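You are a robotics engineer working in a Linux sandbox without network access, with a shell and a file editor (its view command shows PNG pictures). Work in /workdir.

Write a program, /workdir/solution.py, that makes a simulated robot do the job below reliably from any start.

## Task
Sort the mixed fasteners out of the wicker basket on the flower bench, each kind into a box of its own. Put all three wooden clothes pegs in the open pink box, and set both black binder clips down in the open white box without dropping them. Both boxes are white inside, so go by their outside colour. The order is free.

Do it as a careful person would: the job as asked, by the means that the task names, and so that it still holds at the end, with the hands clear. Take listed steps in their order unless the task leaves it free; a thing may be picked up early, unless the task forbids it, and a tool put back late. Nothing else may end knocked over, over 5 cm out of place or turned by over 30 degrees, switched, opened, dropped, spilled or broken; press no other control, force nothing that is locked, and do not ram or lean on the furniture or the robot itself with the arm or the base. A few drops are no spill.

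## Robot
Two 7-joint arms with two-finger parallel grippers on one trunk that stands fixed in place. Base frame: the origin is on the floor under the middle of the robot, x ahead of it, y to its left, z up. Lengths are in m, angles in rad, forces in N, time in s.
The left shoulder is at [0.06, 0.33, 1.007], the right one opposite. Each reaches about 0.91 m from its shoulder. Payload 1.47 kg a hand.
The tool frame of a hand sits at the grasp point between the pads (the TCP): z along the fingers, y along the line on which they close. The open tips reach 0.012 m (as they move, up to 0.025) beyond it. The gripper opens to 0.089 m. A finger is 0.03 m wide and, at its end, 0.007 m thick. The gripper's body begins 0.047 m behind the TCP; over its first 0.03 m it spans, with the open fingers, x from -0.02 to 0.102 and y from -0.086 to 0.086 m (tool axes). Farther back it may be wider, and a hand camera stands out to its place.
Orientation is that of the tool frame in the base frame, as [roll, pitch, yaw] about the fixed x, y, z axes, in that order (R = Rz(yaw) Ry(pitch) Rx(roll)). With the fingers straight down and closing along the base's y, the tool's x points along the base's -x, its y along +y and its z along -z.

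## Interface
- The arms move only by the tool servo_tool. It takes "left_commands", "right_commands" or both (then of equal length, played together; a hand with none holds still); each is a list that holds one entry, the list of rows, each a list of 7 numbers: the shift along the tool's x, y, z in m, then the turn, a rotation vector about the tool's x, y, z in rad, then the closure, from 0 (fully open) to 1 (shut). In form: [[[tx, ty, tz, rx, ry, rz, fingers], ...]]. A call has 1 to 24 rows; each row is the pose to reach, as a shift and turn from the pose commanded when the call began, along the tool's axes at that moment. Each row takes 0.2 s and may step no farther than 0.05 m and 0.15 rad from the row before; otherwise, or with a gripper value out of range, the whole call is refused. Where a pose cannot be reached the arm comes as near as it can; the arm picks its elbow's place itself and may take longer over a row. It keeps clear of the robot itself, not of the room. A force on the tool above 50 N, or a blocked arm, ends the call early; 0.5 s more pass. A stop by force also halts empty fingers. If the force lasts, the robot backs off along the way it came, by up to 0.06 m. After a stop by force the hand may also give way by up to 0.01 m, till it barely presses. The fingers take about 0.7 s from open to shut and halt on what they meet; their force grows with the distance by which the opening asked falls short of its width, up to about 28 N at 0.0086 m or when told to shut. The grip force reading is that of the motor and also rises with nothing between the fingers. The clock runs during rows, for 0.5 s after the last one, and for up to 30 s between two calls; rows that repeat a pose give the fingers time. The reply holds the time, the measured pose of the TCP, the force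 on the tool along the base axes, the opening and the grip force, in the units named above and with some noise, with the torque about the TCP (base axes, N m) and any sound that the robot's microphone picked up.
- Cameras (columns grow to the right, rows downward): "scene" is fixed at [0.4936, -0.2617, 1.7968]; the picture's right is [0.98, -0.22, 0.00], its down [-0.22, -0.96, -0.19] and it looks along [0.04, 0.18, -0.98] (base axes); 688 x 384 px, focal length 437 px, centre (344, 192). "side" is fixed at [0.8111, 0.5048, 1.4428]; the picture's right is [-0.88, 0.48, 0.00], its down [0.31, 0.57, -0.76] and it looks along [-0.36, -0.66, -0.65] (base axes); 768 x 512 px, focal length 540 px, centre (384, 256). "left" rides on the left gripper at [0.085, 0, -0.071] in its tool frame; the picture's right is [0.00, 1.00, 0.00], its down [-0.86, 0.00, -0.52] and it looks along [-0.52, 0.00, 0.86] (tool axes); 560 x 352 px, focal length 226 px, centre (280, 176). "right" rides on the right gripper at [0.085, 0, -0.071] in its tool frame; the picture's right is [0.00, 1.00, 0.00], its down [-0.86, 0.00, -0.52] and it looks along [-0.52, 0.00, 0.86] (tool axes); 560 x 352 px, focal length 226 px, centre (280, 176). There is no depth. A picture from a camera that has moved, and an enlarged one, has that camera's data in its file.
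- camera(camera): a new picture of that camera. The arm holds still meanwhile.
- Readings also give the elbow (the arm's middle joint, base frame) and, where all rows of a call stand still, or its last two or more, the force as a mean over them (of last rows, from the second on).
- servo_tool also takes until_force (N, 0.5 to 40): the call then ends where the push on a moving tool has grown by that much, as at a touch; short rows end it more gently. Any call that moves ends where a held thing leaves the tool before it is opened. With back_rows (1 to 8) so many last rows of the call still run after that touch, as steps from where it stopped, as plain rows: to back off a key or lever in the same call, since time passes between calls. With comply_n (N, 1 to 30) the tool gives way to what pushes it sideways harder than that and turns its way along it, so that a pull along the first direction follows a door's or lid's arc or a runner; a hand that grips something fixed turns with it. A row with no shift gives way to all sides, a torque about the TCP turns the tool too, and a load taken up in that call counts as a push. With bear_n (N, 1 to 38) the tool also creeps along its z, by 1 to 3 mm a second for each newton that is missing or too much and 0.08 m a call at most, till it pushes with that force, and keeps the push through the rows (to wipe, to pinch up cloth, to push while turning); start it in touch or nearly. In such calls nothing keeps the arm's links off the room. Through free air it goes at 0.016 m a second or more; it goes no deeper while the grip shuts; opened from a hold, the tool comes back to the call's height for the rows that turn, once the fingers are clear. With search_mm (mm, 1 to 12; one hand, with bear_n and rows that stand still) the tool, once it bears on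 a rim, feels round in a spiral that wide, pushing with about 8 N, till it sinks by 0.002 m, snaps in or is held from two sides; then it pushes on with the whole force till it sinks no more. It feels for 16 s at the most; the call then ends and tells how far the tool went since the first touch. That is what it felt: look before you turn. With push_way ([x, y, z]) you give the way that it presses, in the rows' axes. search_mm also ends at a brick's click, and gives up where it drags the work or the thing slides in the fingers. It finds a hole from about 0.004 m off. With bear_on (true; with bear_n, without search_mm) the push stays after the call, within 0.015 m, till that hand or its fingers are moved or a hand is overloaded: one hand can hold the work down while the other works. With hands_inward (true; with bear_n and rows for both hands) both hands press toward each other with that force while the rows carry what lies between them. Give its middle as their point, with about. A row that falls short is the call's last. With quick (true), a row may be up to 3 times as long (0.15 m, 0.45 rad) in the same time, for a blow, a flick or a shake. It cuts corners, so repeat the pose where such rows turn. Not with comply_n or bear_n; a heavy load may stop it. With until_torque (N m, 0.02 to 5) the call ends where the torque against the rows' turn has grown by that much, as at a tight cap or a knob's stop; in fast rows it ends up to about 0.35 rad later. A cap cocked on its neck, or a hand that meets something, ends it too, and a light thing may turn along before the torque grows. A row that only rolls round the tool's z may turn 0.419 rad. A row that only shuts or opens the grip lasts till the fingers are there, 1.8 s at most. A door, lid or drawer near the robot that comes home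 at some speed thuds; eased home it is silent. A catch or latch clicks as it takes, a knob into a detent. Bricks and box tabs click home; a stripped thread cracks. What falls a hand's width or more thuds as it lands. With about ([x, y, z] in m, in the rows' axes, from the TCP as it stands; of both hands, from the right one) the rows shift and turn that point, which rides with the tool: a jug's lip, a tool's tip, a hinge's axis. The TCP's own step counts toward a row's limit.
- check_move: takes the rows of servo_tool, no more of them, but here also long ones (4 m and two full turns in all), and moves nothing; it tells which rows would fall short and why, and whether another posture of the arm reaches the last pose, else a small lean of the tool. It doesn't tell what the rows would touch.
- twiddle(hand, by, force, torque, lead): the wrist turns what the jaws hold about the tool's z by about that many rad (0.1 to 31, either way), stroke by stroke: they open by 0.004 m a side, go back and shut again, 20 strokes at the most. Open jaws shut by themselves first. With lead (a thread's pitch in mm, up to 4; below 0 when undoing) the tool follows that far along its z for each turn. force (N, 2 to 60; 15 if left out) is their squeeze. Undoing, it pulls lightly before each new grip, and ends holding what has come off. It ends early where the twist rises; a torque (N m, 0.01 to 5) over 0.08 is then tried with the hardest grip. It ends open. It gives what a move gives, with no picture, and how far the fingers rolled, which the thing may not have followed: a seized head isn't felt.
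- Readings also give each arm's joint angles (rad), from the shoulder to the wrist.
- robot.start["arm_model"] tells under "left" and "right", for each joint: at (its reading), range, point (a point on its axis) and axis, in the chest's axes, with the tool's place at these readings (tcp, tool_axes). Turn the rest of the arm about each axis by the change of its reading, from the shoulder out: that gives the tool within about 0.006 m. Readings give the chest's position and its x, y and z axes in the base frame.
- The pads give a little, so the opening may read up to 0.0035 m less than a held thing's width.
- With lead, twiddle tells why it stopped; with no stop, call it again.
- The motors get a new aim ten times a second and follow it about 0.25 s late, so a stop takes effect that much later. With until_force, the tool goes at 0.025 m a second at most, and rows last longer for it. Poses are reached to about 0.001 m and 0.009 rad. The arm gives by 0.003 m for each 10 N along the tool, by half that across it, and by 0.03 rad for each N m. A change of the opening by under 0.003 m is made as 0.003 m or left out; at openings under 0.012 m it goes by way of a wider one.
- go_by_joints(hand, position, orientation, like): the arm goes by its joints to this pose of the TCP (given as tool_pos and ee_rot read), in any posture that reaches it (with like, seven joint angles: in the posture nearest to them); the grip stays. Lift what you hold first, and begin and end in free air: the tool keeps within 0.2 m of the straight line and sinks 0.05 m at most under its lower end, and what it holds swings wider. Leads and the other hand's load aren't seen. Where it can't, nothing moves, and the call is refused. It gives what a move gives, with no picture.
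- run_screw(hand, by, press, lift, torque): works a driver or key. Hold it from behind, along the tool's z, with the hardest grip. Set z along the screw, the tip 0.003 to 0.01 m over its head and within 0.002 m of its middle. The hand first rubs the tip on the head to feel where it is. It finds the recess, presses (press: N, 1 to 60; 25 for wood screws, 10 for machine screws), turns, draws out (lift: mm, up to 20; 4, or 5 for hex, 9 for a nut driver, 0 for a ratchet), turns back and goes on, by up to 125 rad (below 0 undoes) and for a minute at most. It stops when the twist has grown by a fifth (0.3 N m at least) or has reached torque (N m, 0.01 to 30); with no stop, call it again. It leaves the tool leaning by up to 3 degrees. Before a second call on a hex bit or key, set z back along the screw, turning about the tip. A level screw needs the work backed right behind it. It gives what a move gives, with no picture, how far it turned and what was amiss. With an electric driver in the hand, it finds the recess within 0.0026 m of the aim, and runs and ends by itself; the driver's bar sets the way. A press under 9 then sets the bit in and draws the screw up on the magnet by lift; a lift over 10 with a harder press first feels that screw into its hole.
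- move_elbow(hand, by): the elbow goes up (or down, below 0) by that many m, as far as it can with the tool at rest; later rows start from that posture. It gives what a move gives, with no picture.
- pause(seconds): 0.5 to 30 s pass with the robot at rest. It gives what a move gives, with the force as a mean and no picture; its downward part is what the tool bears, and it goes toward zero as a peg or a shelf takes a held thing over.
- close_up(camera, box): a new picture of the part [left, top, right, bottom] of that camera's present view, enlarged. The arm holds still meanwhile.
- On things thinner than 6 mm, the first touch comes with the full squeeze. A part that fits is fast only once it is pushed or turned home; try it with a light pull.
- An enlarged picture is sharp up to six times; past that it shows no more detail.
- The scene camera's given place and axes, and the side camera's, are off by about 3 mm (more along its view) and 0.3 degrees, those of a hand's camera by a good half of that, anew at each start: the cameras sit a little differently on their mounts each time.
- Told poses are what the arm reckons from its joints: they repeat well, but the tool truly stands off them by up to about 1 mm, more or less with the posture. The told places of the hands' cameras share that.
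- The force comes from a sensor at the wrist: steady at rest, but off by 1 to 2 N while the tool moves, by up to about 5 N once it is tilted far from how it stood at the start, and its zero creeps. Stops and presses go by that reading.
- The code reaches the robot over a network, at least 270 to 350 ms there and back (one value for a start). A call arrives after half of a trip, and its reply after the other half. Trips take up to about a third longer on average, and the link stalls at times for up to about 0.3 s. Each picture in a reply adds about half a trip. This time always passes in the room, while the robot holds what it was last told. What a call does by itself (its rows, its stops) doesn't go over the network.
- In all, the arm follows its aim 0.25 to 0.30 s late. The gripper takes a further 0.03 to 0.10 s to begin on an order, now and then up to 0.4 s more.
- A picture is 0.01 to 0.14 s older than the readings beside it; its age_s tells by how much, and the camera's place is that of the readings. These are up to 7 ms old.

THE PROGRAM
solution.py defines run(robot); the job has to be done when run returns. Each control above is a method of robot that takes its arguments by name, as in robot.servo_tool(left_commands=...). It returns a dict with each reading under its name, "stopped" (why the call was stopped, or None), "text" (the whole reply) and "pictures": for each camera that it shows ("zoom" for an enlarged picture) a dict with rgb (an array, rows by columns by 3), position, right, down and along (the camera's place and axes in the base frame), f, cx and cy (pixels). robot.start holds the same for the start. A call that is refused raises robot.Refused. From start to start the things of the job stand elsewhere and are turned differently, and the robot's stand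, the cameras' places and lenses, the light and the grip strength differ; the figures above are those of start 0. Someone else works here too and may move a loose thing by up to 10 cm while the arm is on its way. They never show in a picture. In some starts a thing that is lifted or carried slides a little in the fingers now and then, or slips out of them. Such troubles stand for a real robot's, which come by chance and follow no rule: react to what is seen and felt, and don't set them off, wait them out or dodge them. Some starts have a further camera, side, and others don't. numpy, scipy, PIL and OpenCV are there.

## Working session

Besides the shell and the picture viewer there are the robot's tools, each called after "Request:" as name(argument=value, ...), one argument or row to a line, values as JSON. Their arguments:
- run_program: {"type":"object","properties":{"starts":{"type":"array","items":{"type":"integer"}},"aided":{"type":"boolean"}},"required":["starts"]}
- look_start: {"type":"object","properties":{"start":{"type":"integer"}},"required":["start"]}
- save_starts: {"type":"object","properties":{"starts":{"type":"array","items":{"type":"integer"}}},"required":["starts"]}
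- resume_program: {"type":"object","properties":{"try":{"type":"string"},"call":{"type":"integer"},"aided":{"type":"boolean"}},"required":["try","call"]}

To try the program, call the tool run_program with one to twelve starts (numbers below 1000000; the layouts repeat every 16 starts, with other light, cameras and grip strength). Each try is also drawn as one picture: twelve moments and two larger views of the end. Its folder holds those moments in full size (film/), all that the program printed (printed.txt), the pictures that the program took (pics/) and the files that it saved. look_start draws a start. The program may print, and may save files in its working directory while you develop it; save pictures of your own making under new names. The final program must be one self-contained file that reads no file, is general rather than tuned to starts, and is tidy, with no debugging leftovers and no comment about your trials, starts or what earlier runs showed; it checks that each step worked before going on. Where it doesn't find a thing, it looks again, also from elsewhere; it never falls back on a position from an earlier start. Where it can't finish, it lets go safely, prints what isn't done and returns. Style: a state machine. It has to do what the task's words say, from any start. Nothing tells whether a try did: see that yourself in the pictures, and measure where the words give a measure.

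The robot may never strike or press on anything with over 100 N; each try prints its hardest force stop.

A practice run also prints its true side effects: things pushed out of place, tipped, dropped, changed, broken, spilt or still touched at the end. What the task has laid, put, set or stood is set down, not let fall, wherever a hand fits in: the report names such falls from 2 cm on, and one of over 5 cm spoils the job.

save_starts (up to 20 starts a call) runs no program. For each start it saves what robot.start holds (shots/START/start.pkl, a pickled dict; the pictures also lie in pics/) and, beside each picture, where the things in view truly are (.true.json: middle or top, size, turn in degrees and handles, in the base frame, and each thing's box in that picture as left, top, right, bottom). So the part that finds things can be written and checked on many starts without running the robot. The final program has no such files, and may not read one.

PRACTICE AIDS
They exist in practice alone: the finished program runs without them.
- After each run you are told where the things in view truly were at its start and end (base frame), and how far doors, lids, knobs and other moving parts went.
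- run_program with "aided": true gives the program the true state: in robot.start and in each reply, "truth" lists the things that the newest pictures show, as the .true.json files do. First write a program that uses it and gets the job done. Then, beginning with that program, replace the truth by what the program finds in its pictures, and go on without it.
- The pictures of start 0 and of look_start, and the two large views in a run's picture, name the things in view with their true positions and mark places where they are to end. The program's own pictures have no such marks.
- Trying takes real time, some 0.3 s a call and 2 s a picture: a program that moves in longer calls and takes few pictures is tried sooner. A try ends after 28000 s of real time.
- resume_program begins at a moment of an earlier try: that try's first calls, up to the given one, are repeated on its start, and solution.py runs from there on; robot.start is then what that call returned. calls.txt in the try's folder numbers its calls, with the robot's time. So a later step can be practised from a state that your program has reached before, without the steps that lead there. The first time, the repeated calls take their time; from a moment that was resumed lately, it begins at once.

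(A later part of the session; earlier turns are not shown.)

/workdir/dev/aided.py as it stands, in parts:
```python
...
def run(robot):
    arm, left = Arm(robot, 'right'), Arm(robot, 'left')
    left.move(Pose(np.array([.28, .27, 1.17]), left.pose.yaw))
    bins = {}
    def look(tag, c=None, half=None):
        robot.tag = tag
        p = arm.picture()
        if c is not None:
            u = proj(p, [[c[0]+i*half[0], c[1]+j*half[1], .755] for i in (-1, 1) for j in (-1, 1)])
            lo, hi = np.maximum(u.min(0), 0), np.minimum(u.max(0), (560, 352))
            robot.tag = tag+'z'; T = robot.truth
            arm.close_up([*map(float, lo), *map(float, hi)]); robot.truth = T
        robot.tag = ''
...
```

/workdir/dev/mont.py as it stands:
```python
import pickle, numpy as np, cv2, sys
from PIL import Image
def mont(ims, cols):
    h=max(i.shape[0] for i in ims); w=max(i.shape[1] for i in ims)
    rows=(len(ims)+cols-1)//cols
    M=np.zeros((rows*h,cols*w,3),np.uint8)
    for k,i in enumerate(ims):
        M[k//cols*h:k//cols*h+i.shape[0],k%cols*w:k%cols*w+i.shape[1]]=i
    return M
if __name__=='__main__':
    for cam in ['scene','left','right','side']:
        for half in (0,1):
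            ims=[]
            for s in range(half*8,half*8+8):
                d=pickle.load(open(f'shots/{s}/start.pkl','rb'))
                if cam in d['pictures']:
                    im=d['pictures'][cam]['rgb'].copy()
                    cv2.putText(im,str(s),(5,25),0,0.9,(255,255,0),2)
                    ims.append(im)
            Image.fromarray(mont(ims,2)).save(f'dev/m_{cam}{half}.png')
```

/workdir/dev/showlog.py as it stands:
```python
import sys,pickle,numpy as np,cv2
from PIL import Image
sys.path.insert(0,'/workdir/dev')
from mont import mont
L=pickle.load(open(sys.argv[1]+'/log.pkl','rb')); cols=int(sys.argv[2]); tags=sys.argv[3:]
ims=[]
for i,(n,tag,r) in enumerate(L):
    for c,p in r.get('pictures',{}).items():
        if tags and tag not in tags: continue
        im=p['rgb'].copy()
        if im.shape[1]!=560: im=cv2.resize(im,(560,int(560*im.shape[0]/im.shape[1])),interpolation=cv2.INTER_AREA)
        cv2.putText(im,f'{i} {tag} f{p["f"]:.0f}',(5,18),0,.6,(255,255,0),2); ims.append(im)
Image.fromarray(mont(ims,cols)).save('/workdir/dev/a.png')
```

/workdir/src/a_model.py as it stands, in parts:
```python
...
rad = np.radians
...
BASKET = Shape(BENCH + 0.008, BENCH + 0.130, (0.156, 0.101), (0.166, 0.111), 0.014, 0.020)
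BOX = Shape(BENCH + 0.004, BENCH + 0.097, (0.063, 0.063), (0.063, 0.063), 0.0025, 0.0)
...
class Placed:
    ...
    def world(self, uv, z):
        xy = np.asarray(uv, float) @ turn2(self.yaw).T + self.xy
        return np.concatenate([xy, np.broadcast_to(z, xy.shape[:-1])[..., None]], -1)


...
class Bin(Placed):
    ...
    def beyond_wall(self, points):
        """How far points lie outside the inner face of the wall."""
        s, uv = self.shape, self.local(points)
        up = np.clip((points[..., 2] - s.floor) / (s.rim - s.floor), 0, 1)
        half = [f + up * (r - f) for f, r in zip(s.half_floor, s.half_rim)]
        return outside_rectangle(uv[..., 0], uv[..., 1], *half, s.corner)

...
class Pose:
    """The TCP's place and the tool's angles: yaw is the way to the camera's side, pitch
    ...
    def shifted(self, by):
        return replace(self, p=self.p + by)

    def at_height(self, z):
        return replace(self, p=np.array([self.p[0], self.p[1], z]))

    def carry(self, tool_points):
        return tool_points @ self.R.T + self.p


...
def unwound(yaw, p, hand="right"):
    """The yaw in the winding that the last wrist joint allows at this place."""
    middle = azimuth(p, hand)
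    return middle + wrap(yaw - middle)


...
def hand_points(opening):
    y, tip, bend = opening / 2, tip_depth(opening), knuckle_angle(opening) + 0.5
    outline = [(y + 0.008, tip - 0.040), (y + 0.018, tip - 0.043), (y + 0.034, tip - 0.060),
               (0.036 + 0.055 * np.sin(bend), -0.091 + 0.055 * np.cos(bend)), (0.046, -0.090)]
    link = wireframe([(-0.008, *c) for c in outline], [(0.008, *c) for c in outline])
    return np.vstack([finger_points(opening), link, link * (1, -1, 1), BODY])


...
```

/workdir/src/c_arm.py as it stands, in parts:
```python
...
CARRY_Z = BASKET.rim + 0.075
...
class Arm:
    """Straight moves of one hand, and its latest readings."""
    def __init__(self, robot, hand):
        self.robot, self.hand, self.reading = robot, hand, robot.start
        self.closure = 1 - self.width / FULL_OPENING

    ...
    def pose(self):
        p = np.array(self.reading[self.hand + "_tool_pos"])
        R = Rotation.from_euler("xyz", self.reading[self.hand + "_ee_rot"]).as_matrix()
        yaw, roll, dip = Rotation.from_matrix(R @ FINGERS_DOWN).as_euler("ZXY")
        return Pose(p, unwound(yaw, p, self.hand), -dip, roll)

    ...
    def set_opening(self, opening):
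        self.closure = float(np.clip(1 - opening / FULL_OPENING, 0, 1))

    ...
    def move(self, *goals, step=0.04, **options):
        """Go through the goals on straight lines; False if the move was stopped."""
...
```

Request:
run_program(
  starts=[0,18],
  aided=true,
)

```text
start 0: the program crashed; ended at 10 s after 4 calls; force stops 0; side effects: none; picture: runs/004_start0/film.png
truly, at the start (base frame, m): clothes peg middle [0.575, 0.08, 0.751], turned -90.0 degrees; gift box middle [0.65, -0.183, 0.788], turned -70.0 degrees; clothes peg middle [0.635, 0.01, 0.751], turned -90.0 degrees; clothes peg middle [0.6, 0.16, 0.751], turned -90.0 degrees; binder clip middle [0.63, 0.095, 0.751], turned -90.0 degrees; gift box middle [0.634, -0.377, 0.788], turned -20.0 degrees; binder clip middle [0.58, 0.01, 0.751], turned -90.0 degrees; wicker basket middle [0.58, 0.1, 0.805], turned -90.0 degrees; clothes peg jaw middle [0.575, 0.076, 0.76], turned to -0.0 degrees (shut 0.0, open 17.0); clothes peg jaw middle [0.6, 0.156, 0.76], turned to -0.0 degrees (shut 0.0, open 17.0); binder clip jaw middle [0.58, 0.006, 0.761], turned to -0.0 degrees (shut 0.0, open 28.0); binder clip jaw middle [0.63, 0.091, 0.761], turned to -0.0 degrees (shut 0.0, open 28.0); clothes peg jaw middle [0.635, 0.006, 0.76], turned to -0.0 degrees (shut 0.0, open 17.0)
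truly, at the end (base frame, m): clothes peg middle [0.575, 0.08, 0.751], turned -90.0 degrees; gift box middle [0.65, -0.183, 0.788], turned -70.0 degrees; clothes peg middle [0.635, 0.01, 0.751], turned -90.0 degrees; clothes peg middle [0.6, 0.16, 0.751], turned -90.0 degrees; binder clip middle [0.63, 0.095, 0.751], turned -90.0 degrees; gift box middle [0.634, -0.377, 0.788], turned -20.0 degrees; binder clip middle [0.58, 0.01, 0.751], turned -90.0 degrees
truly, parts that move: clothes peg jaw turns from 0 (shut) to 17 (open) degrees: -0 at the start, -0 to -0 on the way, -0 at the end; clothes peg jaw turns from 0 (shut) to 17 (open) degrees: -0 at the start, -0 to -0 on the way, -0 at the end; binder clip jaw turns from 0 (shut) to 28 (open) degrees: -0 at the start, -0 to -0 on the way, -0 at the end; binder clip jaw turns from 0 (shut) to 28 (open) degrees: -0 at the start, -0 to -0 on the way, -0 at the end; clothes peg jaw turns from 0 (shut) to 17 (open) degrees: -0 at the start, -0 to -0 on the way, -0 at the end
Traceback (most recent call last):
  File "solution.py", line 570, in run
    _run(rec)
    ~~~~^^^^^
  File "solution.py", line 491, in run
    B = bins['basket']
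        ~~~~^^^^^^^^^^
KeyError: 'basket'

start 18: the program crashed; ended at 0 s after 1 calls; force stops 0; side effects: none; picture: runs/004_start18/film.png
truly, at the start (base frame, m): clothes peg middle [0.525, 0.08, 0.751], turned -90.0 degrees; gift box middle [0.626, -0.262, 0.788], turned -94.0 degrees; clothes peg middle [0.585, 0.01, 0.751], turned -90.0 degrees; clothes peg middle [0.55, 0.16, 0.751], turned -90.0 degrees; binder clip middle [0.58, 0.095, 0.751], turned -90.0 degrees; gift box middle [0.449, -0.423, 0.788], turned 0.0 degrees; binder clip middle [0.53, 0.01, 0.751], turned -90.0 degrees; wicker basket middle [0.53, 0.1, 0.805], turned -90.0 degrees; binder clip jaw middle [0.53, 0.005, 0.761], turned to -0.0 degrees (shut 0.0, open 28.0); clothes peg jaw middle [0.525, 0.075, 0.76], turned to -0.0 degrees (shut 0.0, open 17.0); clothes peg jaw middle [0.55, 0.155, 0.76], turned to -0.0 degrees (shut 0.0, open 17.0); clothes peg jaw middle [0.585, 0.005, 0.76], turned to -0.0 degrees (shut 0.0, open 17.0); binder clip jaw middle [0.58, 0.09, 0.761], turned to -0.0 degrees (shut 0.0, open 28.0)
truly, at the end (base frame, m): clothes peg middle [0.525, 0.08, 0.751], turned -90.0 degrees; gift box middle [0.626, -0.262, 0.788], turned -94.0 degrees; clothes peg middle [0.585, 0.01, 0.751], turned -90.0 degrees; clothes peg middle [0.55, 0.16, 0.751], turned -90.0 degrees; binder clip middle [0.58, 0.095, 0.751], turned -90.0 degrees; gift box middle [0.449, -0.423, 0.788], turned 0.0 degrees; binder clip middle [0.53, 0.01, 0.751], turned -90.0 degrees; wicker basket middle [0.53, 0.1, 0.805], turned -90.0 degrees; binder clip jaw middle [0.53, 0.005, 0.761], turned to -0.0 degrees (shut 0.0, open 28.0); clothes peg jaw middle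 [0.525, 0.075, 0.76], turned to -0.0 degrees (shut 0.0, open 17.0); clothes peg jaw middle [0.55, 0.155, 0.76], turned to -0.0 degrees (shut 0.0, open 17.0); clothes peg jaw middle [0.585, 0.005, 0.76], turned to -0.0 degrees (shut 0.0, open 17.0); binder clip jaw middle [0.58, 0.09, 0.761], turned to -0.0 degrees (shut 0.0, open 28.0)
truly, parts that move: binder clip jaw turns from 0 (shut) to 28 (open) degrees: -0 at the start, -0 to -0 on the way, -0 at the end; clothes peg jaw turns from 0 (shut) to 17 (open) degrees: -0 at the start, -0 to -0 on the way, -0 at the end; clothes peg jaw turns from 0 (shut) to 17 (open) degrees: -0 at the start, -0 to -0 on the way, -0 at the end; clothes peg jaw turns from 0 (shut) to 17 (open) degrees: -0 at the start, -0 to -0 on the way, -0 at the end; binder clip jaw turns from 0 (shut) to 28 (open) degrees: -0 at the start, -0 to -0 on the way, -0 at the end
Traceback (most recent call last):
  File "solution.py", line 570, in run
    _run(rec)
    ~~~~^^^^^
  File "solution.py", line 451, in run
    left.move(Pose(np.array([.28, .27, 1.17]), left.pose.yaw))
    ~~~~~~~~~^^^^^^^^^^^^^^^^^^^^^^^^^^^^^^^^^^^^^^^^^^^^^^^^^
  File "solution.py", line 430, in move
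    if not self.play(rows, **options):
           ~~~~~~~~~^^^^^^^^^^^^^^^^^
  File "solution.py", line 405, in play
    self.reading = self.robot.servo_tool(**{self.hand + "_commands": [rows]}, **options)
                   ~~~~~~~~~~~~~~~~~~~~~^^^^^^^^^^^^^^^^^^^^^^^^^^^^^^^^^^^^^^^^^^^^^^^^
  File "solution.py", line 547, in call
    r = getattr(self._robot, name)(**k)
Refused: -0.0011273957158963732 is not a number from 0 to 1
```

```bash
cd /workdir; for d in $(ls -d runs/* | tail -2); do echo $d; cat $d/printed.txt; done
```

```text
runs/004_start0
Traceback (most recent call last):
  File "solution.py", line 570, in run
    _run(rec)
    ~~~~^^^^^
  File "solution.py", line 491, in run
    B = bins['basket']
        ~~~~^^^^^^^^^^
KeyError: 'basket'
runs/004_start18
Traceback (most recent call last):
  File "solution.py", line 570, in run
    _run(rec)
    ~~~~^^^^^
  File "solution.py", line 451, in run
    left.move(Pose(np.array([.28, .27, 1.17]), left.pose.yaw))
    ~~~~~~~~~^^^^^^^^^^^^^^^^^^^^^^^^^^^^^^^^^^^^^^^^^^^^^^^^^
  File "solution.py", line 430, in move
    if not self.play(rows, **options):
           ~~~~~~~~~^^^^^^^^^^^^^^^^^
  File "solution.py", line 405, in play
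    self.reading = self.robot.servo_tool(**{self.hand + "_commands": [rows]}, **options)
                   ~~~~~~~~~~~~~~~~~~~~~^^^^^^^^^^^^^^^^^^^^^^^^^^^^^^^^^^^^^^^^^^^^^^^^
  File "solution.py", line 547, in call
    r = getattr(self._robot, name)(**k)
Refused: -0.0011273957158963732 is not a number from 0 to 1
```

```bash
cd /workdir; sed -i 's|        self.closure = 1 - self.width / FULL_OPENING|        self.set_opening(self.width)|' src/c_arm.py
python3 - <<'E'
s=open('dev/aided.py').read()
s=s.replace("    bins = {}\n","    t0 = [t for t in robot.truth if t['name'] == 'wicker basket'][0]\n    bins = {'basket': Bin(np.array(t0['centre'][:2]), rad(t0['yaw']), BASKET)}\n")
open('dev/aided.py','w').write(s)
E
cat src/a_model.py src/b_plan.py src/c_arm.py dev/aided.py dev/wrap.py > solution.py
```

```text
(no output)
```

Request:
run_program(
  starts=[0,18],
  aided=true,
)

```text
start 0: the program crashed; ended at 2 s after 1 calls; force stops 0; side effects: none; picture: runs/005_start0/film.png
truly, at the start (base frame, m): clothes peg middle [0.575, 0.08, 0.751], turned -90.0 degrees; gift box middle [0.65, -0.183, 0.788], turned -70.0 degrees; clothes peg middle [0.635, 0.01, 0.751], turned -90.0 degrees; clothes peg middle [0.6, 0.16, 0.751], turned -90.0 degrees; binder clip middle [0.63, 0.095, 0.751], turned -90.0 degrees; gift box middle [0.634, -0.377, 0.788], turned -20.0 degrees; binder clip middle [0.58, 0.01, 0.751], turned -90.0 degrees; wicker basket middle [0.58, 0.1, 0.805], turned -90.0 degrees; clothes peg jaw middle [0.575, 0.076, 0.76], turned to -0.0 degrees (shut 0.0, open 17.0); clothes peg jaw middle [0.6, 0.156, 0.76], turned to -0.0 degrees (shut 0.0, open 17.0); binder clip jaw middle [0.58, 0.006, 0.761], turned to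 -0.0 degrees (shut 0.0, open 28.0); binder clip jaw middle [0.63, 0.091, 0.761], turned to -0.0 degrees (shut 0.0, open 28.0); clothes peg jaw middle [0.635, 0.006, 0.76], turned to -0.0 degrees (shut 0.0, open 17.0)
truly, at the end (base frame, m): clothes peg middle [0.575, 0.08, 0.751], turned -90.0 degrees; gift box middle [0.65, -0.183, 0.788], turned -70.0 degrees; clothes peg middle [0.635, 0.01, 0.751], turned -90.0 degrees; clothes peg middle [0.6, 0.16, 0.751], turned -90.0 degrees; binder clip middle [0.63, 0.095, 0.751], turned -90.0 degrees; gift box middle [0.634, -0.377, 0.788], turned -20.0 degrees; binder clip middle [0.58, 0.01, 0.751], turned -90.0 degrees
truly, parts that move: clothes peg jaw turns from 0 (shut) to 17 (open) degrees: -0 at the start, -0 to -0 on the way, -0 at the end; clothes peg jaw turns from 0 (shut) to 17 (open) degrees: -0 at the start, -0 to -0 on the way, -0 at the end; binder clip jaw turns from 0 (shut) to 28 (open) degrees: -0 at the start, -0 to -0 on the way, -0 at the end; binder clip jaw turns from 0 (shut) to 28 (open) degrees: -0 at the start, -0 to -0 on the way, -0 at the end; clothes peg jaw turns from 0 (shut) to 17 (open) degrees: -0 at the start, -0 to -0 on the way, -0 at the end
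Traceback (most recent call last):
  File "solution.py", line 571, in run
    _run(rec)
    ~~~~^^^^^
  File "solution.py", line 452, in run
    t0 = [t for t in robot.truth if t['name'] == 'wicker basket'][0]
         ~~~~~~~~~~~~~~~~~~~~~~~~~~~~~~~~~~~~~~~~~~~~~~~~~~~~~~~~^^^
IndexError: list index out of range

start 18: the program crashed; ended at 2 s after 1 calls; force stops 0; side effects: none; picture: runs/005_start18/film.png
truly, at the start (base frame, m): clothes peg middle [0.525, 0.08, 0.751], turned -90.0 degrees; gift box middle [0.626, -0.262, 0.788], turned -94.0 degrees; clothes peg middle [0.585, 0.01, 0.751], turned -90.0 degrees; clothes peg middle [0.55, 0.16, 0.751], turned -90.0 degrees; binder clip middle [0.58, 0.095, 0.751], turned -90.0 degrees; gift box middle [0.449, -0.423, 0.788], turned 0.0 degrees; binder clip middle [0.53, 0.01, 0.751], turned -90.0 degrees; wicker basket middle [0.53, 0.1, 0.805], turned -90.0 degrees; binder clip jaw middle [0.53, 0.005, 0.761], turned to -0.0 degrees (shut 0.0, open 28.0); clothes peg jaw middle [0.525, 0.075, 0.76], turned to -0.0 degrees (shut 0.0, open 17.0); clothes peg jaw middle [0.55, 0.155, 0.76], turned to -0.0 degrees (shut 0.0, open 17.0); clothes peg jaw middle [0.585, 0.005, 0.76], turned to -0.0 degrees (shut 0.0, open 17.0); binder clip jaw middle [0.58, 0.09, 0.761], turned to -0.0 degrees (shut 0.0, open 28.0)
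truly, at the end (base frame, m): clothes peg middle [0.525, 0.08, 0.751], turned -90.0 degrees; gift box middle [0.626, -0.262, 0.788], turned -94.0 degrees; clothes peg middle [0.585, 0.01, 0.751], turned -90.0 degrees; clothes peg middle [0.55, 0.16, 0.751], turned -90.0 degrees; binder clip middle [0.58, 0.095, 0.751], turned -90.0 degrees; gift box middle [0.449, -0.423, 0.788], turned 0.0 degrees; binder clip middle [0.53, 0.01, 0.751], turned -90.0 degrees; binder clip jaw middle [0.53, 0.005, 0.761], turned to -0.0 degrees (shut 0.0, open 28.0); clothes peg jaw middle [0.585, 0.005, 0.76], turned to -0.0 degrees (shut 0.0, open 17.0)
truly, parts that move: binder clip jaw turns from 0 (shut) to 28 (open) degrees: -0 at the start, -0 to -0 on the way, -0 at the end; clothes peg jaw turns from 0 (shut) to 17 (open) degrees: -0 at the start, -0 to -0 on the way, -0 at the end; clothes peg jaw turns from 0 (shut) to 17 (open) degrees: -0 at the start, -0 to -0 on the way, -0 at the end; clothes peg jaw turns from 0 (shut) to 17 (open) degrees: -0 at the start, -0 to -0 on the way, -0 at the end; binder clip jaw turns from 0 (shut) to 28 (open) degrees: -0 at the start, -0 to -0 on the way, -0 at the end; binder clip jaw turns from 0 (shut) to 28 (open) degrees: -0 at the start, -0 to -0 on the way, -0 at the end; clothes peg jaw turns from 0 (shut) to 17 (open) degrees: -0 at the start, -0 to -0 on the way, -0 at the end
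Traceback (most recent call last):
  File "solution.py", line 571, in run
    _run(rec)
    ~~~~^^^^^
  File "solution.py", line 452, in run
    t0 = [t for t in robot.truth if t['name'] == 'wicker basket'][0]
         ~~~~~~~~~~~~~~~~~~~~~~~~~~~~~~~~~~~~~~~~~~~~~~~~~~~~~~~~^^^
IndexError: list index out of range
```

```bash
cd /workdir; for d in $(ls -d runs/* | tail -2); do echo $d; cat $d/printed.txt; done
```

```text
runs/005_start0
Traceback (most recent call last):
  File "solution.py", line 571, in run
    _run(rec)
    ~~~~^^^^^
  File "solution.py", line 452, in run
    t0 = [t for t in robot.truth if t['name'] == 'wicker basket'][0]
         ~~~~~~~~~~~~~~~~~~~~~~~~~~~~~~~~~~~~~~~~~~~~~~~~~~~~~~~~^^^
IndexError: list index out of range
runs/005_start18
Traceback (most recent call last):
  File "solution.py", line 571, in run
    _run(rec)
    ~~~~^^^^^
  File "solution.py", line 452, in run
    t0 = [t for t in robot.truth if t['name'] == 'wicker basket'][0]
         ~~~~~~~~~~~~~~~~~~~~~~~~~~~~~~~~~~~~~~~~~~~~~~~~~~~~~~~~^^^
IndexError: list index out of range
```

```bash
cd /workdir; python3 - <<'E'
import pickle
for r in ('004_start0','005_start18','003_start17'):
    L=pickle.load(open(f'runs/{r}/log.pkl','rb'))
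    for n,tag,x in L[:12]:
        print(r,n,tag,[t['name'][:9] for t in x.get('truth',[]) if 'jaw' not in t['name']])
E
```

```text
004_start0 start  ['clothes p', 'gift box', 'clothes p', 'clothes p', 'binder cl', 'gift box', 'binder cl', 'wicker ba']
004_start0 servo_tool move/play ['clothes p', 'gift box', 'clothes p', 'clothes p', 'binder cl', 'gift box', 'binder cl']
004_start0 servo_tool move/play ['clothes p', 'gift box', 'clothes p', 'clothes p', 'binder cl', 'gift box', 'binder cl']
004_start0 servo_tool move/play ['clothes p', 'gift box', 'clothes p', 'clothes p', 'binder cl', 'gift box', 'binder cl']
004_start0 camera over ['clothes p', 'gift box', 'clothes p', 'clothes p', 'binder cl', 'gift box', 'binder cl']
005_start18 start  ['clothes p', 'gift box', 'clothes p', 'clothes p', 'binder cl', 'gift box', 'binder cl', 'wicker ba']
005_start18 servo_tool move/play ['clothes p', 'gift box', 'clothes p', 'clothes p', 'binder cl', 'gift box', 'binder cl']
003_start17 servo_tool  ['clothes p', 'gift box', 'clothes p', 'clothes p', 'binder cl', 'gift box', 'binder cl']
003_start17 servo_tool  ['clothes p', 'gift box', 'clothes p', 'clothes p', 'binder cl', 'gift box', 'binder cl']
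003_start17 servo_tool  ['clothes p', 'gift box', 'clothes p', 'clothes p', 'binder cl', 'gift box', 'binder cl']
003_start17 camera over ['clothes p', 'gift box', 'clothes p', 'clothes p', 'binder cl', 'gift box', 'binder cl']
003_start17 servo_tool  ['clothes p', 'gift box', 'clothes p', 'clothes p', 'binder cl', 'gift box', 'binder cl', 'wicker ba']
003_start17 camera basket ['clothes p', 'gift box', 'clothes p', 'clothes p', 'binder cl', 'gift box', 'binder cl', 'wicker ba']
003_start17 close_up basketzoom ['clothes p', 'gift box', 'clothes p', 'clothes p', 'binder cl', 'gift box', 'binder cl', 'wicker ba']
003_start17 servo_tool  ['clothes p', 'gift box', 'clothes p', 'clothes p', 'binder cl', 'gift box', 'binder cl', 'wicker ba', 'tool draw', 'black pap', 'short mar']
003_start17 camera hover ['clothes p', 'gift box', 'clothes p', 'clothes p', 'binder cl', 'gift box', 'binder cl', 'wicker ba', 'tool draw', 'black pap', 'short mar']
003_start17 close_up hoverzoom ['clothes p', 'gift box', 'clothes p', 'clothes p', 'binder cl', 'gift box', 'binder cl', 'wicker ba', 'tool draw', 'black pap', 'short mar']
003_start17 servo_tool  ['clothes p', 'gift box', 'clothes p', 'clothes p', 'binder cl', 'gift box', 'binder cl', 'wicker ba', 'ribbon dr', 'foam bloc', 'bright bl']
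003_start17 servo_tool  ['clothes p', 'gift box', 'clothes p', 'clothes p', 'binder cl', 'gift box', 'binder cl', 'wicker ba', 'ribbon dr', 'foam bloc', 'bright bl']
```

```bash
cd /workdir; sed -i "s|t0 = \[t for t in robot.truth if|t0 = [t for t in robot.start['truth'] if|" dev/aided.py
cat src/a_model.py src/b_plan.py src/c_arm.py dev/aided.py dev/wrap.py > solution.py
```

```text
(no output)
```

Request:
run_program(
  starts=[18],
  aided=true,
)

```text
start 18: the program ran to its end; ended at 292 s after 159 calls; force stops 0; side effects: none; picture: runs/006_start18/film.png
truly, at the start (base frame, m): clothes peg middle [0.525, 0.08, 0.751], turned -90.0 degrees; gift box middle [0.626, -0.262, 0.788], turned -94.0 degrees; clothes peg middle [0.585, 0.01, 0.751], turned -90.0 degrees; clothes peg middle [0.55, 0.16, 0.751], turned -90.0 degrees; binder clip middle [0.58, 0.095, 0.751], turned -90.0 degrees; gift box middle [0.449, -0.423, 0.788], turned 0.0 degrees; binder clip middle [0.53, 0.01, 0.751], turned -90.0 degrees; wicker basket middle [0.53, 0.1, 0.805], turned -90.0 degrees; binder clip jaw middle [0.53, 0.005, 0.761], turned to -0.0 degrees (shut 0.0, open 28.0); clothes peg jaw middle [0.525, 0.075, 0.76], turned to -0.0 degrees (shut 0.0, open 17.0); clothes peg jaw middle [0.55, 0.155, 0.76], turned to -0.0 degrees (shut 0.0, open 17.0); clothes peg jaw middle [0.585, 0.005, 0.76], turned to -0.0 degrees (shut 0.0, open 17.0); binder clip jaw middle [0.58, 0.09, 0.761], turned to -0.0 degrees (shut 0.0, open 28.0)
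truly, at the end (base frame, m): clothes peg middle [0.617, -0.237, 0.747], turned -140.0 degrees; gift box middle [0.626, -0.262, 0.788], turned -94.0 degrees; clothes peg middle [0.622, -0.26, 0.747], turned -139.0 degrees; clothes peg middle [0.65, -0.275, 0.747], turned -138.0 degrees; binder clip middle [0.438, -0.434, 0.752], turned 43.0 degrees; gift box middle [0.449, -0.423, 0.788], turned 0.0 degrees; binder clip middle [0.467, -0.407, 0.747], turned -136.0 degrees
truly, parts that move: binder clip jaw turns from 0 (shut) to 28 (open) degrees: -0 at the start, -0 to -0 on the way, -0 at the end; clothes peg jaw turns from 0 (shut) to 17 (open) degrees: -0 at the start, -0 to -0 on the way, -0 at the end; clothes peg jaw turns from 0 (shut) to 17 (open) degrees: -0 at the start, -0 to -0 on the way, -0 at the end; clothes peg jaw turns from 0 (shut) to 17 (open) degrees: -0 at the start, -0 to -0 on the way, -0 at the end; binder clip jaw turns from 0 (shut) to 28 (open) degrees: -0 at the start, -0 to -0 on the way, -0 at the end; binder clip jaw turns from 0 (shut) to 28 (open) degrees: -0 at the start, -0 to -0 on the way, -0 at the end; clothes peg jaw turns from 0 (shut) to 17 (open) degrees: -0 at the start, -0 to -0 on the way, -0 at the end; ribbon drawer slides from 0 (shut) to 300 (open) mm: 0 at the start, 0 to 0 on the way, 0 at the end
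costs [np.float64(0.1), np.float64(2.5), np.float64(0.1), np.float64(3.9), np.float64(1.4)]
clothes peg [0.55 0.16] grasp [90. 15.  0.] 0.022 0.0226
 down True [-0.0003 -0.0004  0.001 ] [-0.4  0.   0. ]
 width 0.0096 28.2 [0.6, -0.9, 0.2]
 lifted True 0.0096
 set down [ 41.  10. -12.] [0.008 0.019] 0.0071 0.0096
 touch True [ 0.0006 -0.0001 -0.0023] 0.0096
costs [np.float64(0.1), np.float64(2.5), np.float64(3.9), np.float64(1.4)]
clothes peg [0.525 0.08 ] grasp [90. 15.  0.] 0.022 0.0376
 down True [ 0.0004 -0.0007 -0.    ] [0.2 0.2 0. ]
 width 0.0096 28.2 [0.4, -0.9, 0.7]
 lifted True 0.0096
 set down [41. 10. 12.] [-0.019 -0.008] 0.0071 0.0096
 touch True [ 0.0006 -0.0003 -0.0032] 0.0096
costs [np.float64(2.5), np.float64(3.9), np.float64(1.4)]
binder clip [ 0.53  -0.006] grasp [90. -5.  0.] 0.044 0.0111
 down True [-0.0002  0.      0.0002] [-0.2 -0.1 -0.4]
 width 0.032 27.7 [-0.4, 0.1, 0.0]
 lifted True 0.032
 set down [45.  5.  0.] [0.003 0.003] 0.0071 0.032
 touch True [ 0.0006 -0.0005 -0.0004] 0.032
costs [np.float64(2.5), np.float64(3.9)]
clothes peg [0.585 0.01 ] grasp [ 90.   5. -16.] 0.022 0.0087
 down True [ 0.0002  0.0008 -0.0003] [ 0.  -0.1  0. ]
 width 0.0104 27.8 [-0.3, -0.5, 0.3]
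 lifted True 0.0104
 set down [41.  0.  0.] [0. 0.] 0.0115 0.0104
 touch True [ 0.0004 -0.0005 -0.0028] 0.0104
costs [np.float64(3.9)]
binder clip [0.58  0.079] grasp [ 90.   0. -16.] 0.044 0.0101
 down True [0.0005 0.     0.0002] [-0.3 -0.  -0.1]
 width 0.0 21.9 [-0.8, -1.1, 5.9]
   [128] STOP stopped in row 3 (right hand): the held thing left the tool; the commanded pose is now the measured one [0.5674, 0.0779, 0.8265]
 lifted False 0.0
costs [np.float64(3.0)]
binder clip [0.59585058 0.09239183] grasp [-52.  20.   8.] 0.044 0.0069
 down True [ 0.0004 -0.0006 -0.0006] [ 0.1 -0.1  0. ]
 width 0.0328 27.8 [-0.9, 0.1, 0.2]
 lifted True 0.0328
 set down [45.  5.  0.] [0.003 0.003] 0.0068 0.0328
 touch True [-0.0002  0.0002  0.0129] 0.0324
clothes peg [0.617, -0.237, 0.747] -140.0 0
clothes peg [0.622, -0.26, 0.747] -139.0 0
clothes peg [0.65, -0.275, 0.747] -138.0 0
binder clip [0.438, -0.434, 0.752] 43.0 18
binder clip [0.467, -0.407, 0.747] -136.0 0
[('clothes peg', 'pink'), ('clothes peg', 'pink'), ('clothes peg', 'pink'), ('binder clip', 'white'), ('binder clip', 'white')]
```

```bash
cd /workdir; for d in $(ls -d runs/* | tail -1); do echo $d; cat $d/printed.txt; done
```

```text
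runs/006_start18
costs [np.float64(0.1), np.float64(2.5), np.float64(0.1), np.float64(3.9), np.float64(1.4)]
clothes peg [0.55 0.16] grasp [90. 15.  0.] 0.022 0.0226
 down True [-0.0003 -0.0004  0.001 ] [-0.4  0.   0. ]
 width 0.0096 28.2 [0.6, -0.9, 0.2]
 lifted True 0.0096
 set down [ 41.  10. -12.] [0.008 0.019] 0.0071 0.0096
 touch True [ 0.0006 -0.0001 -0.0023] 0.0096
costs [np.float64(0.1), np.float64(2.5), np.float64(3.9), np.float64(1.4)]
clothes peg [0.525 0.08 ] grasp [90. 15.  0.] 0.022 0.0376
 down True [ 0.0004 -0.0007 -0.    ] [0.2 0.2 0. ]
 width 0.0096 28.2 [0.4, -0.9, 0.7]
 lifted True 0.0096
 set down [41. 10. 12.] [-0.019 -0.008] 0.0071 0.0096
 touch True [ 0.0006 -0.0003 -0.0032] 0.0096
costs [np.float64(2.5), np.float64(3.9), np.float64(1.4)]
binder clip [ 0.53  -0.006] grasp [90. -5.  0.] 0.044 0.0111
 down True [-0.0002  0.      0.0002] [-0.2 -0.1 -0.4]
 width 0.032 27.7 [-0.4, 0.1, 0.0]
 lifted True 0.032
 set down [45.  5.  0.] [0.003 0.003] 0.0071 0.032
 touch True [ 0.0006 -0.0005 -0.0004] 0.032
costs [np.float64(2.5), np.float64(3.9)]
clothes peg [0.585 0.01 ] grasp [ 90.   5. -16.] 0.022 0.0087
 down True [ 0.0002  0.0008 -0.0003] [ 0.  -0.1  0. ]
 width 0.0104 27.8 [-0.3, -0.5, 0.3]
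 lifted True 0.0104
 set down [41.  0.  0.] [0. 0.] 0.0115 0.0104
 touch True [ 0.0004 -0.0005 -0.0028] 0.0104
costs [np.float64(3.9)]
binder clip [0.58  0.079] grasp [ 90.   0. -16.] 0.044 0.0101
 down True [0.0005 0.     0.0002] [-0.3 -0.  -0.1]
 width 0.0 21.9 [-0.8, -1.1, 5.9]
   [128] STOP stopped in row 3 (right hand): the held thing left the tool; the commanded pose is now the measured one [0.5674, 0.0779, 0.8265]
 lifted False 0.0
costs [np.float64(3.0)]
binder clip [0.59585058 0.09239183] grasp [-52.  20.   8.] 0.044 0.0069
 down True [ 0.0004 -0.0006 -0.0006] [ 0.1 -0.1  0. ]
 width 0.0328 27.8 [-0.9, 0.1, 0.2]
 lifted True 0.0328
 set down [45.  5.  0.] [0.003 0.003] 0.0068 0.0328
 touch True [-0.0002  0.0002  0.0129] 0.0324
clothes peg [0.617, -0.237, 0.747] -140.0 0
clothes peg [0.622, -0.26, 0.747] -139.0 0
clothes peg [0.65, -0.275, 0.747] -138.0 0
binder clip [0.438, -0.434, 0.752] 43.0 18
binder clip [0.467, -0.407, 0.747] -136.0 0
[('clothes peg', 'pink'), ('clothes peg', 'pink'), ('clothes peg', 'pink'), ('binder clip', 'white'), ('binder clip', 'white')]
```

```bash
cd /workdir; python3 dev/showlog.py runs/006_start18 3 lifted afterz lowz
```

```text
(no output)
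```

View /workdir/dev/a.png

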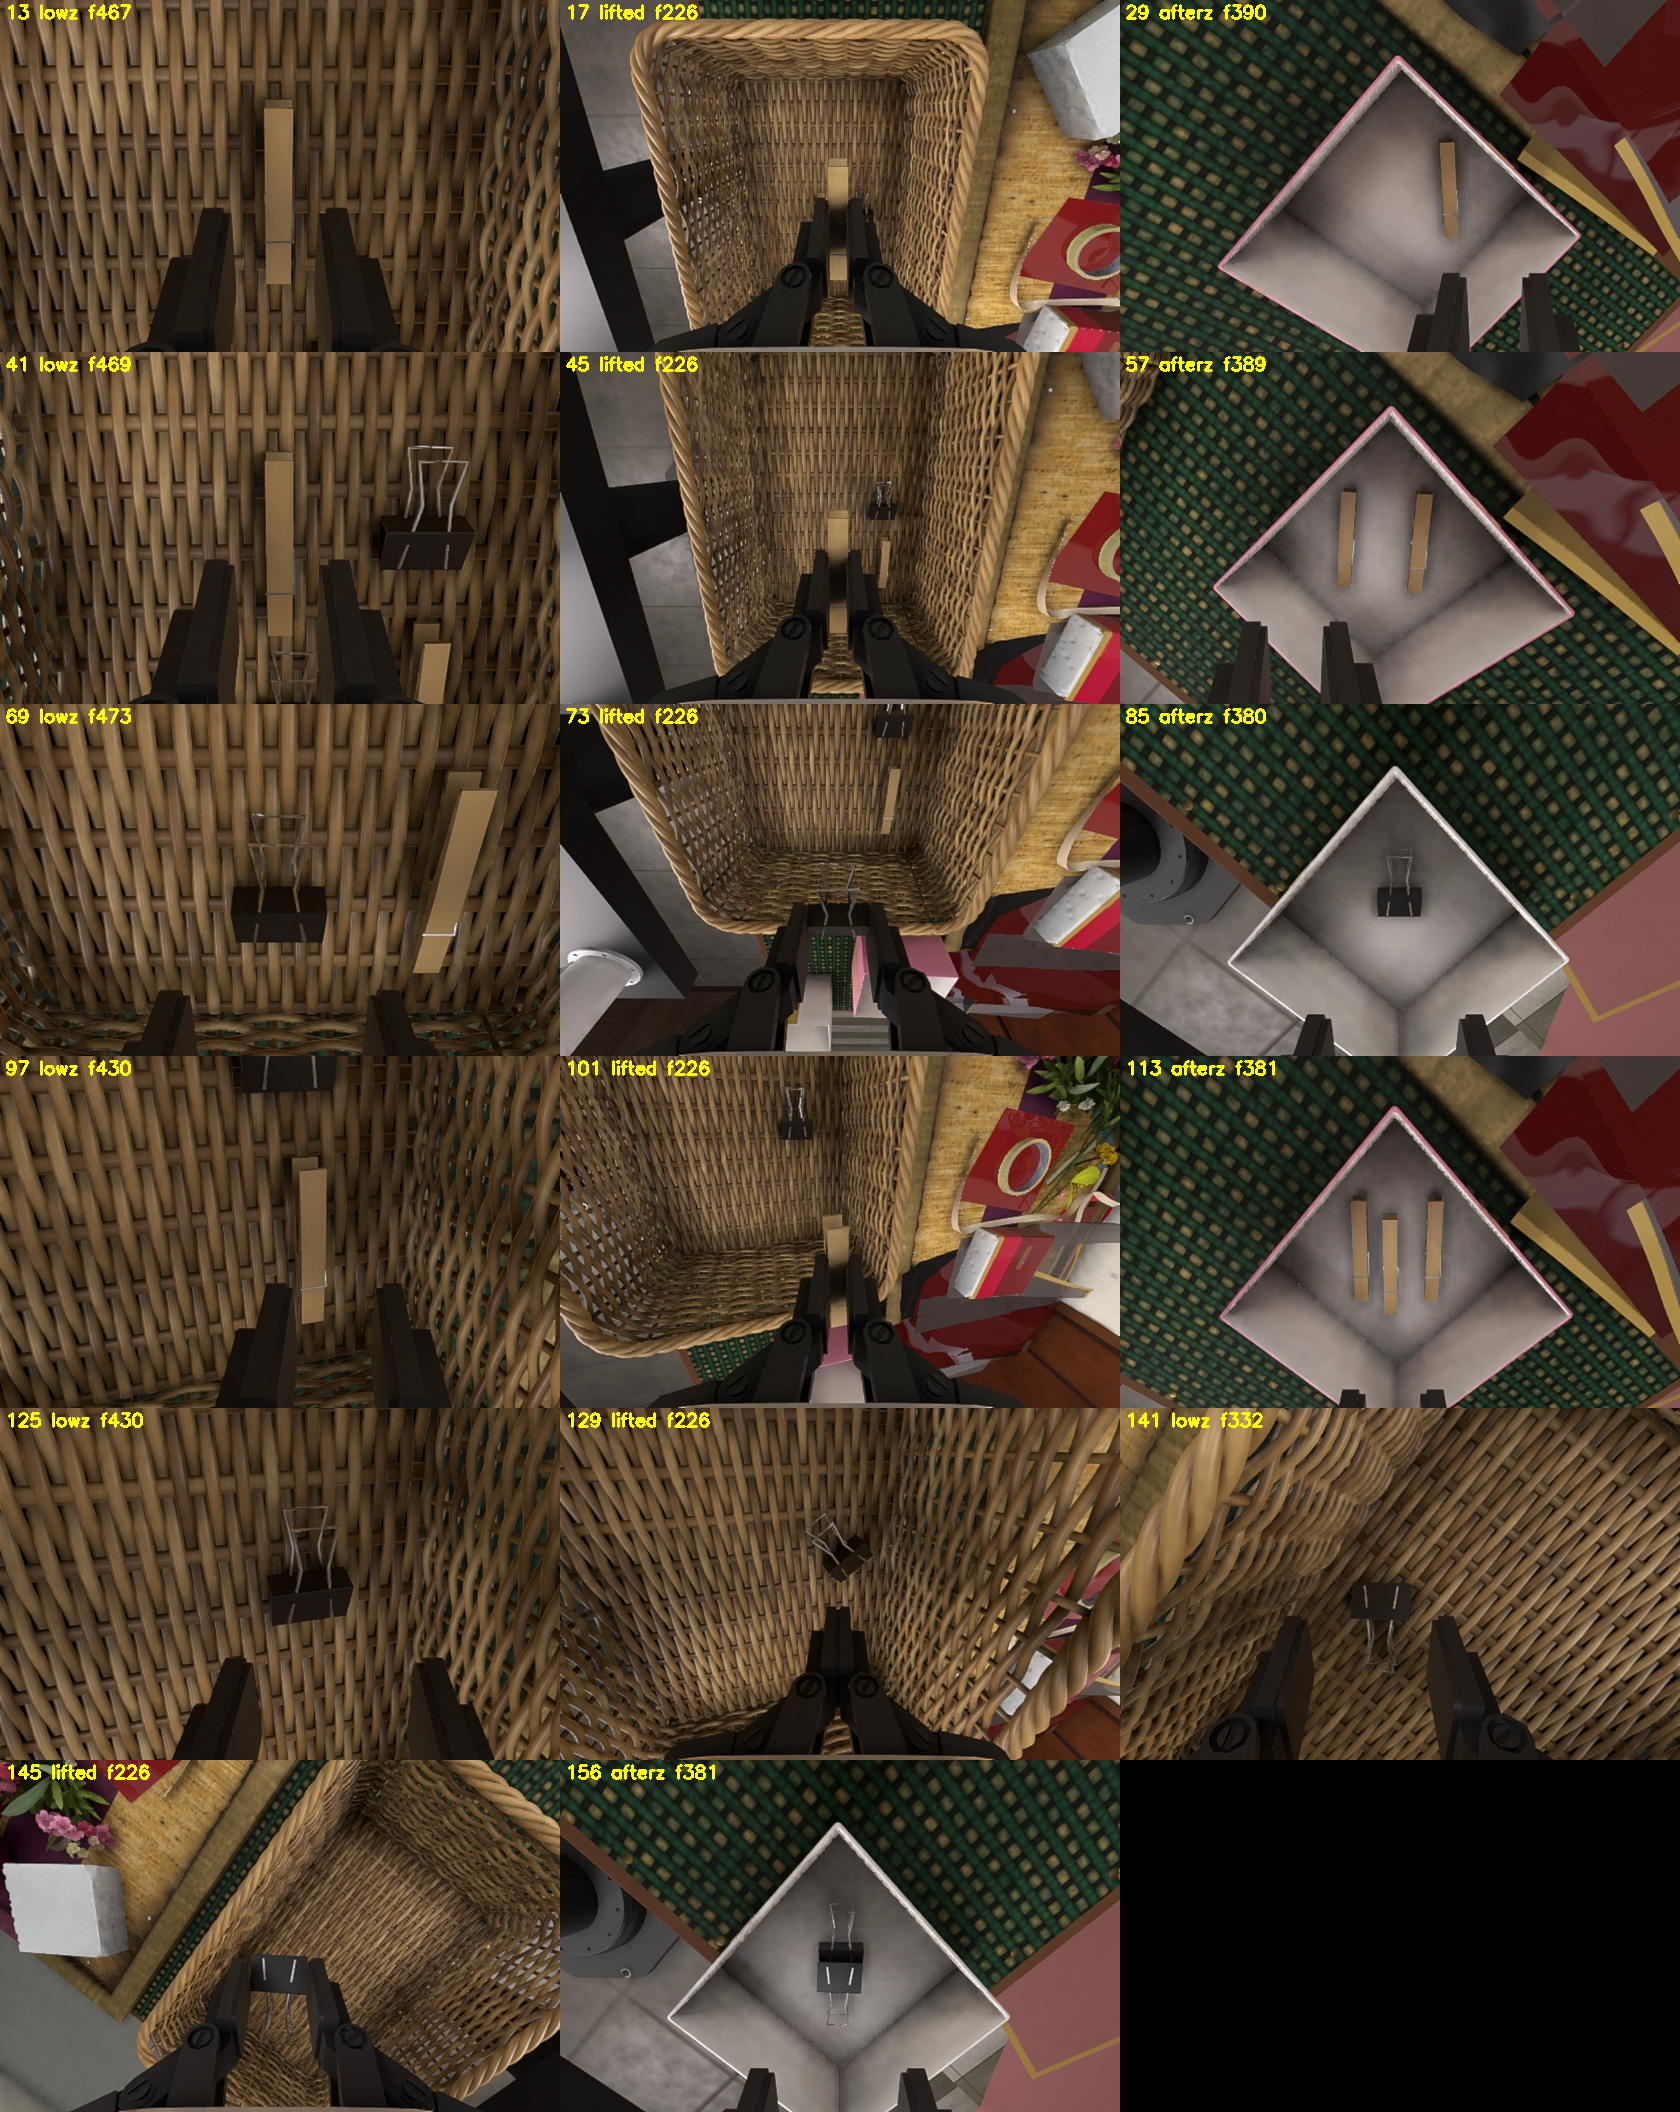

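```bash
cd /workdir; cat > dev/e3.py <<'E'

def run(robot):
    arm, left = Arm(robot, 'right'), Arm(robot, 'left')
    left.move(Pose(np.array([.28, .27, 1.17]), left.pose.yaw))
    def get(name, near, T=None):
        t = min([t for t in (T or robot.truth) if t['name'] == name], key=lambda t: np.linalg.norm(np.array(t['centre'][:2])-near))
        return Bin(np.array(t['centre'][:2]), rad(t['yaw']), BASKET if 'basket' in name else BOX)
    def probe(name, B, uv, direction, yaw, pitch, roll, w, label):
        q = Pose(B.world(uv, 0.), unwound(B.yaw+yaw, B.xy), pitch, roll)
        H = hand_points(w); q = q.at_height(B.shape.floor+.002-q.carry(H)[:, 2].min())
        d = B.world(direction, 0.)-B.world([0, 0], 0.)
        def pen(q, B):
            P = q.carry(H); P = P[(P[:, 2] < B.shape.rim)]; k = B.beyond_wall(P).argmax(); return B.beyond_wall(P)[k], P[k, 2]
        s = 0
        while pen(q.shifted(d*s), B)[0] < .011: s += .001
        arm.set_opening(w); arm.move(arm.pose.at_height(CARRY_Z), q.at_height(CARRY_Z)); arm.move(q, until_force=5)
        arm.move(q.shifted(d*(s-.014)), step=.01); arm.move(q.shifted(d*s), step=.002)
        B2 = get(name, B.xy)
        print(label, 'moved', (B2.xy-B.xy).round(3), round(np.degrees(B2.yaw-B.yaw)), 'model penetration at contact', np.round(pen(arm.pose, B2), 4), arm.reading['right_contact_force'])
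        arm.move(q, q.at_height(CARRY_Z), step=.02)
        return B2
    n = 'wicker basket'; B = get(n, [.5, .1], robot.start['truth'])
    B = probe(n, B, [0, -.035], [0, -1], np.pi, 0, 0, .04, 'knuckle .04')
    B = probe(n, B, [-.11, 0], [0, 1], 0, 0, 0, .04, 'knuckle .04 other side')
    B = probe(n, B, [0, -.035], [0, -1], np.pi, rad(15), 0, .02, 'knuckle .02')
    B = probe(n, B, [0, -.045], [0, -1], np.pi, rad(0), rad(35), .0, 'tip roll 35')
    B = probe(n, B, [.08, -.045], [1, 0], np.pi, rad(10), 0, .0, 'cube')
    B = probe(n, B, [-.11, .0], [-1, 0], np.pi, rad(30), 0, .0, 'end tip')
    n = 'gift box'; B = get(n, [.5, -.386])
    B = probe(n, B, [0, 0], [1, 0], np.pi/4, rad(8), 0, .039, 'box diag .039')
    B = probe(n, B, [0.005, 0.005], [0, 1], np.pi/4, rad(8), 0, .017, 'box diag .017')
    B = probe(n, B, [0.01, 0.01], [-.707, -.707], np.pi/4, rad(20), 0, .017, 'box diag back')
    B = probe(n, B, [0.0, 0.0], [.707, .707], np.pi/4, rad(5), 0, .017, 'box diag fore')
E
cat src/a_model.py src/b_plan.py src/c_arm.py dev/e3.py dev/wrap.py > solution.py
```

```text
(no output)
```

Request:
run_program(
  starts=[17],
  aided=true,
)

```text
start 17: the program crashed; ended at 27 s after 8 calls; force stops 0; side effects: none; picture: runs/007_start17/film.png
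truly, at the start (base frame, m): clothes peg middle [0.525, 0.08, 0.751], turned -90.0 degrees; gift box middle [0.5, -0.386, 0.788], turned -71.0 degrees; clothes peg middle [0.585, 0.01, 0.751], turned -90.0 degrees; clothes peg middle [0.55, 0.16, 0.751], turned -90.0 degrees; binder clip middle [0.58, 0.095, 0.751], turned -90.0 degrees; gift box middle [0.436, -0.183, 0.788], turned -79.0 degrees; binder clip middle [0.53, 0.01, 0.751], turned -90.0 degrees; wicker basket middle [0.53, 0.1, 0.805], turned -90.0 degrees; clothes peg jaw middle [0.525, 0.075, 0.76], turned to -0.0 degrees (shut 0.0, open 17.0); clothes peg jaw middle [0.55, 0.155, 0.76], turned to -0.0 degrees (shut 0.0, open 17.0); binder clip jaw middle [0.53, 0.005, 0.761], turned to -0.0 degrees (shut 0.0, open 28.0); binder clip jaw middle [0.58, 0.09, 0.761], turned to -0.0 degrees (shut 0.0, open 28.0); clothes peg jaw middle [0.585, 0.005, 0.76], turned to -0.0 degrees (shut 0.0, open 17.0)
truly, at the end (base frame, m): clothes peg middle [0.531, 0.082, 0.753], turned -99.0 degrees; gift box middle [0.5, -0.386, 0.788], turned -71.0 degrees; clothes peg middle [0.58, 0.01, 0.751], turned -90.0 degrees; clothes peg middle [0.545, 0.16, 0.751], turned -90.0 degrees; binder clip middle [0.575, 0.095, 0.751], turned -90.0 degrees; gift box middle [0.436, -0.183, 0.788], turned -79.0 degrees; binder clip middle [0.525, 0.01, 0.751], turned -90.0 degrees; wicker basket middle [0.525, 0.1, 0.805], turned -90.0 degrees; clothes peg jaw middle [0.545, 0.156, 0.76], turned to -0.0 degrees (shut 0.0, open 17.0); binder clip jaw middle [0.575, 0.09, 0.761], turned to -0.0 degrees (shut 0.0, open 28.0); clothes peg jaw middle [0.522, 0.079, 0.753], turned to -0.0 degrees (shut 0.0, open 17.0); binder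 clip jaw middle [0.525, 0.006, 0.761], turned to -0.0 degrees (shut 0.0, open 28.0); clothes peg jaw middle [0.58, 0.005, 0.76], turned to -0.0 degrees (shut 0.0, open 17.0); ribbon drawer middle [0.575, 0.345, 0.617], slid to 0.0 (shut 0.0, open 0.3); foam block middle [0.859, 0.276, 0.763], turned -54.0 degrees; bright blossom spray middle [0.935, 0.169, 0.766], turned -90.0 degrees
truly, parts that move: clothes peg jaw turns from 0 (shut) to 17 (open) degrees: -0 at the start, -0 to -0 on the way, -0 at the end; clothes peg jaw turns from 0 (shut) to 17 (open) degrees: -0 at the start, -0 to -0 on the way, -0 at the end; binder clip jaw turns from 0 (shut) to 28 (open) degrees: -0 at the start, -0 to -0 on the way, -0 at the end; binder clip jaw turns from 0 (shut) to 28 (open) degrees: -0 at the start, -0 to -0 on the way, -0 at the end; clothes peg jaw turns from 0 (shut) to 17 (open) degrees: -0 at the start, -0 to -0 on the way, -0 at the end; ribbon drawer slides from 0 (shut) to 300 (open) mm: 0 at the start, 0 to 0 on the way, 0 at the end; clothes peg jaw turns from 0 (shut) to 17 (open) degrees: -0 at the start, -0 to -0 on the way, -0 at the end; tool drawer slides from 0 (shut) to 300 (open) mm: 0 at the start, 0 to 0 on the way, 0 at the end
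knuckle .04 moved [-0.005  0.   ] 0 model penetration at contact [0.0056 0.8234] [3.1, 0.0, 3.5]
Traceback (most recent call last):
  File "solution.py", line 511, in run
    _run(rec)
    ~~~~^^^^^
  File "solution.py", line 463, in run
    B = probe(n, B, [-.11, 0], [0, 1], 0, 0, 0, .04, 'knuckle .04 other side')
  File "solution.py", line 455, in probe
    arm.set_opening(w); arm.move(arm.pose.at_height(CARRY_Z), q.at_height(CARRY_Z)); arm.move(q, until_force=5)
                        ~~~~~~~~^^^^^^^^^^^^^^^^^^^^^^^^^^^^^^^^^^^^^^^^^^^^^^^^^^^
  File "solution.py", line 430, in move
    if not self.play(rows, **options):
           ~~~~~~~~~^^^^^^^^^^^^^^^^^
  File "solution.py", line 405, in play
    self.reading = self.robot.servo_tool(**{self.hand + "_commands": [rows]}, **options)
                   ~~~~~~~~~~~~~~~~~~~~~^^^^^^^^^^^^^^^^^^^^^^^^^^^^^^^^^^^^^^^^^^^^^^^^
  File "solution.py", line 488, in call
    r = getattr(self._robot, name)(**k)
Refused: row 1 steps farther than a row can; nothing moved
```

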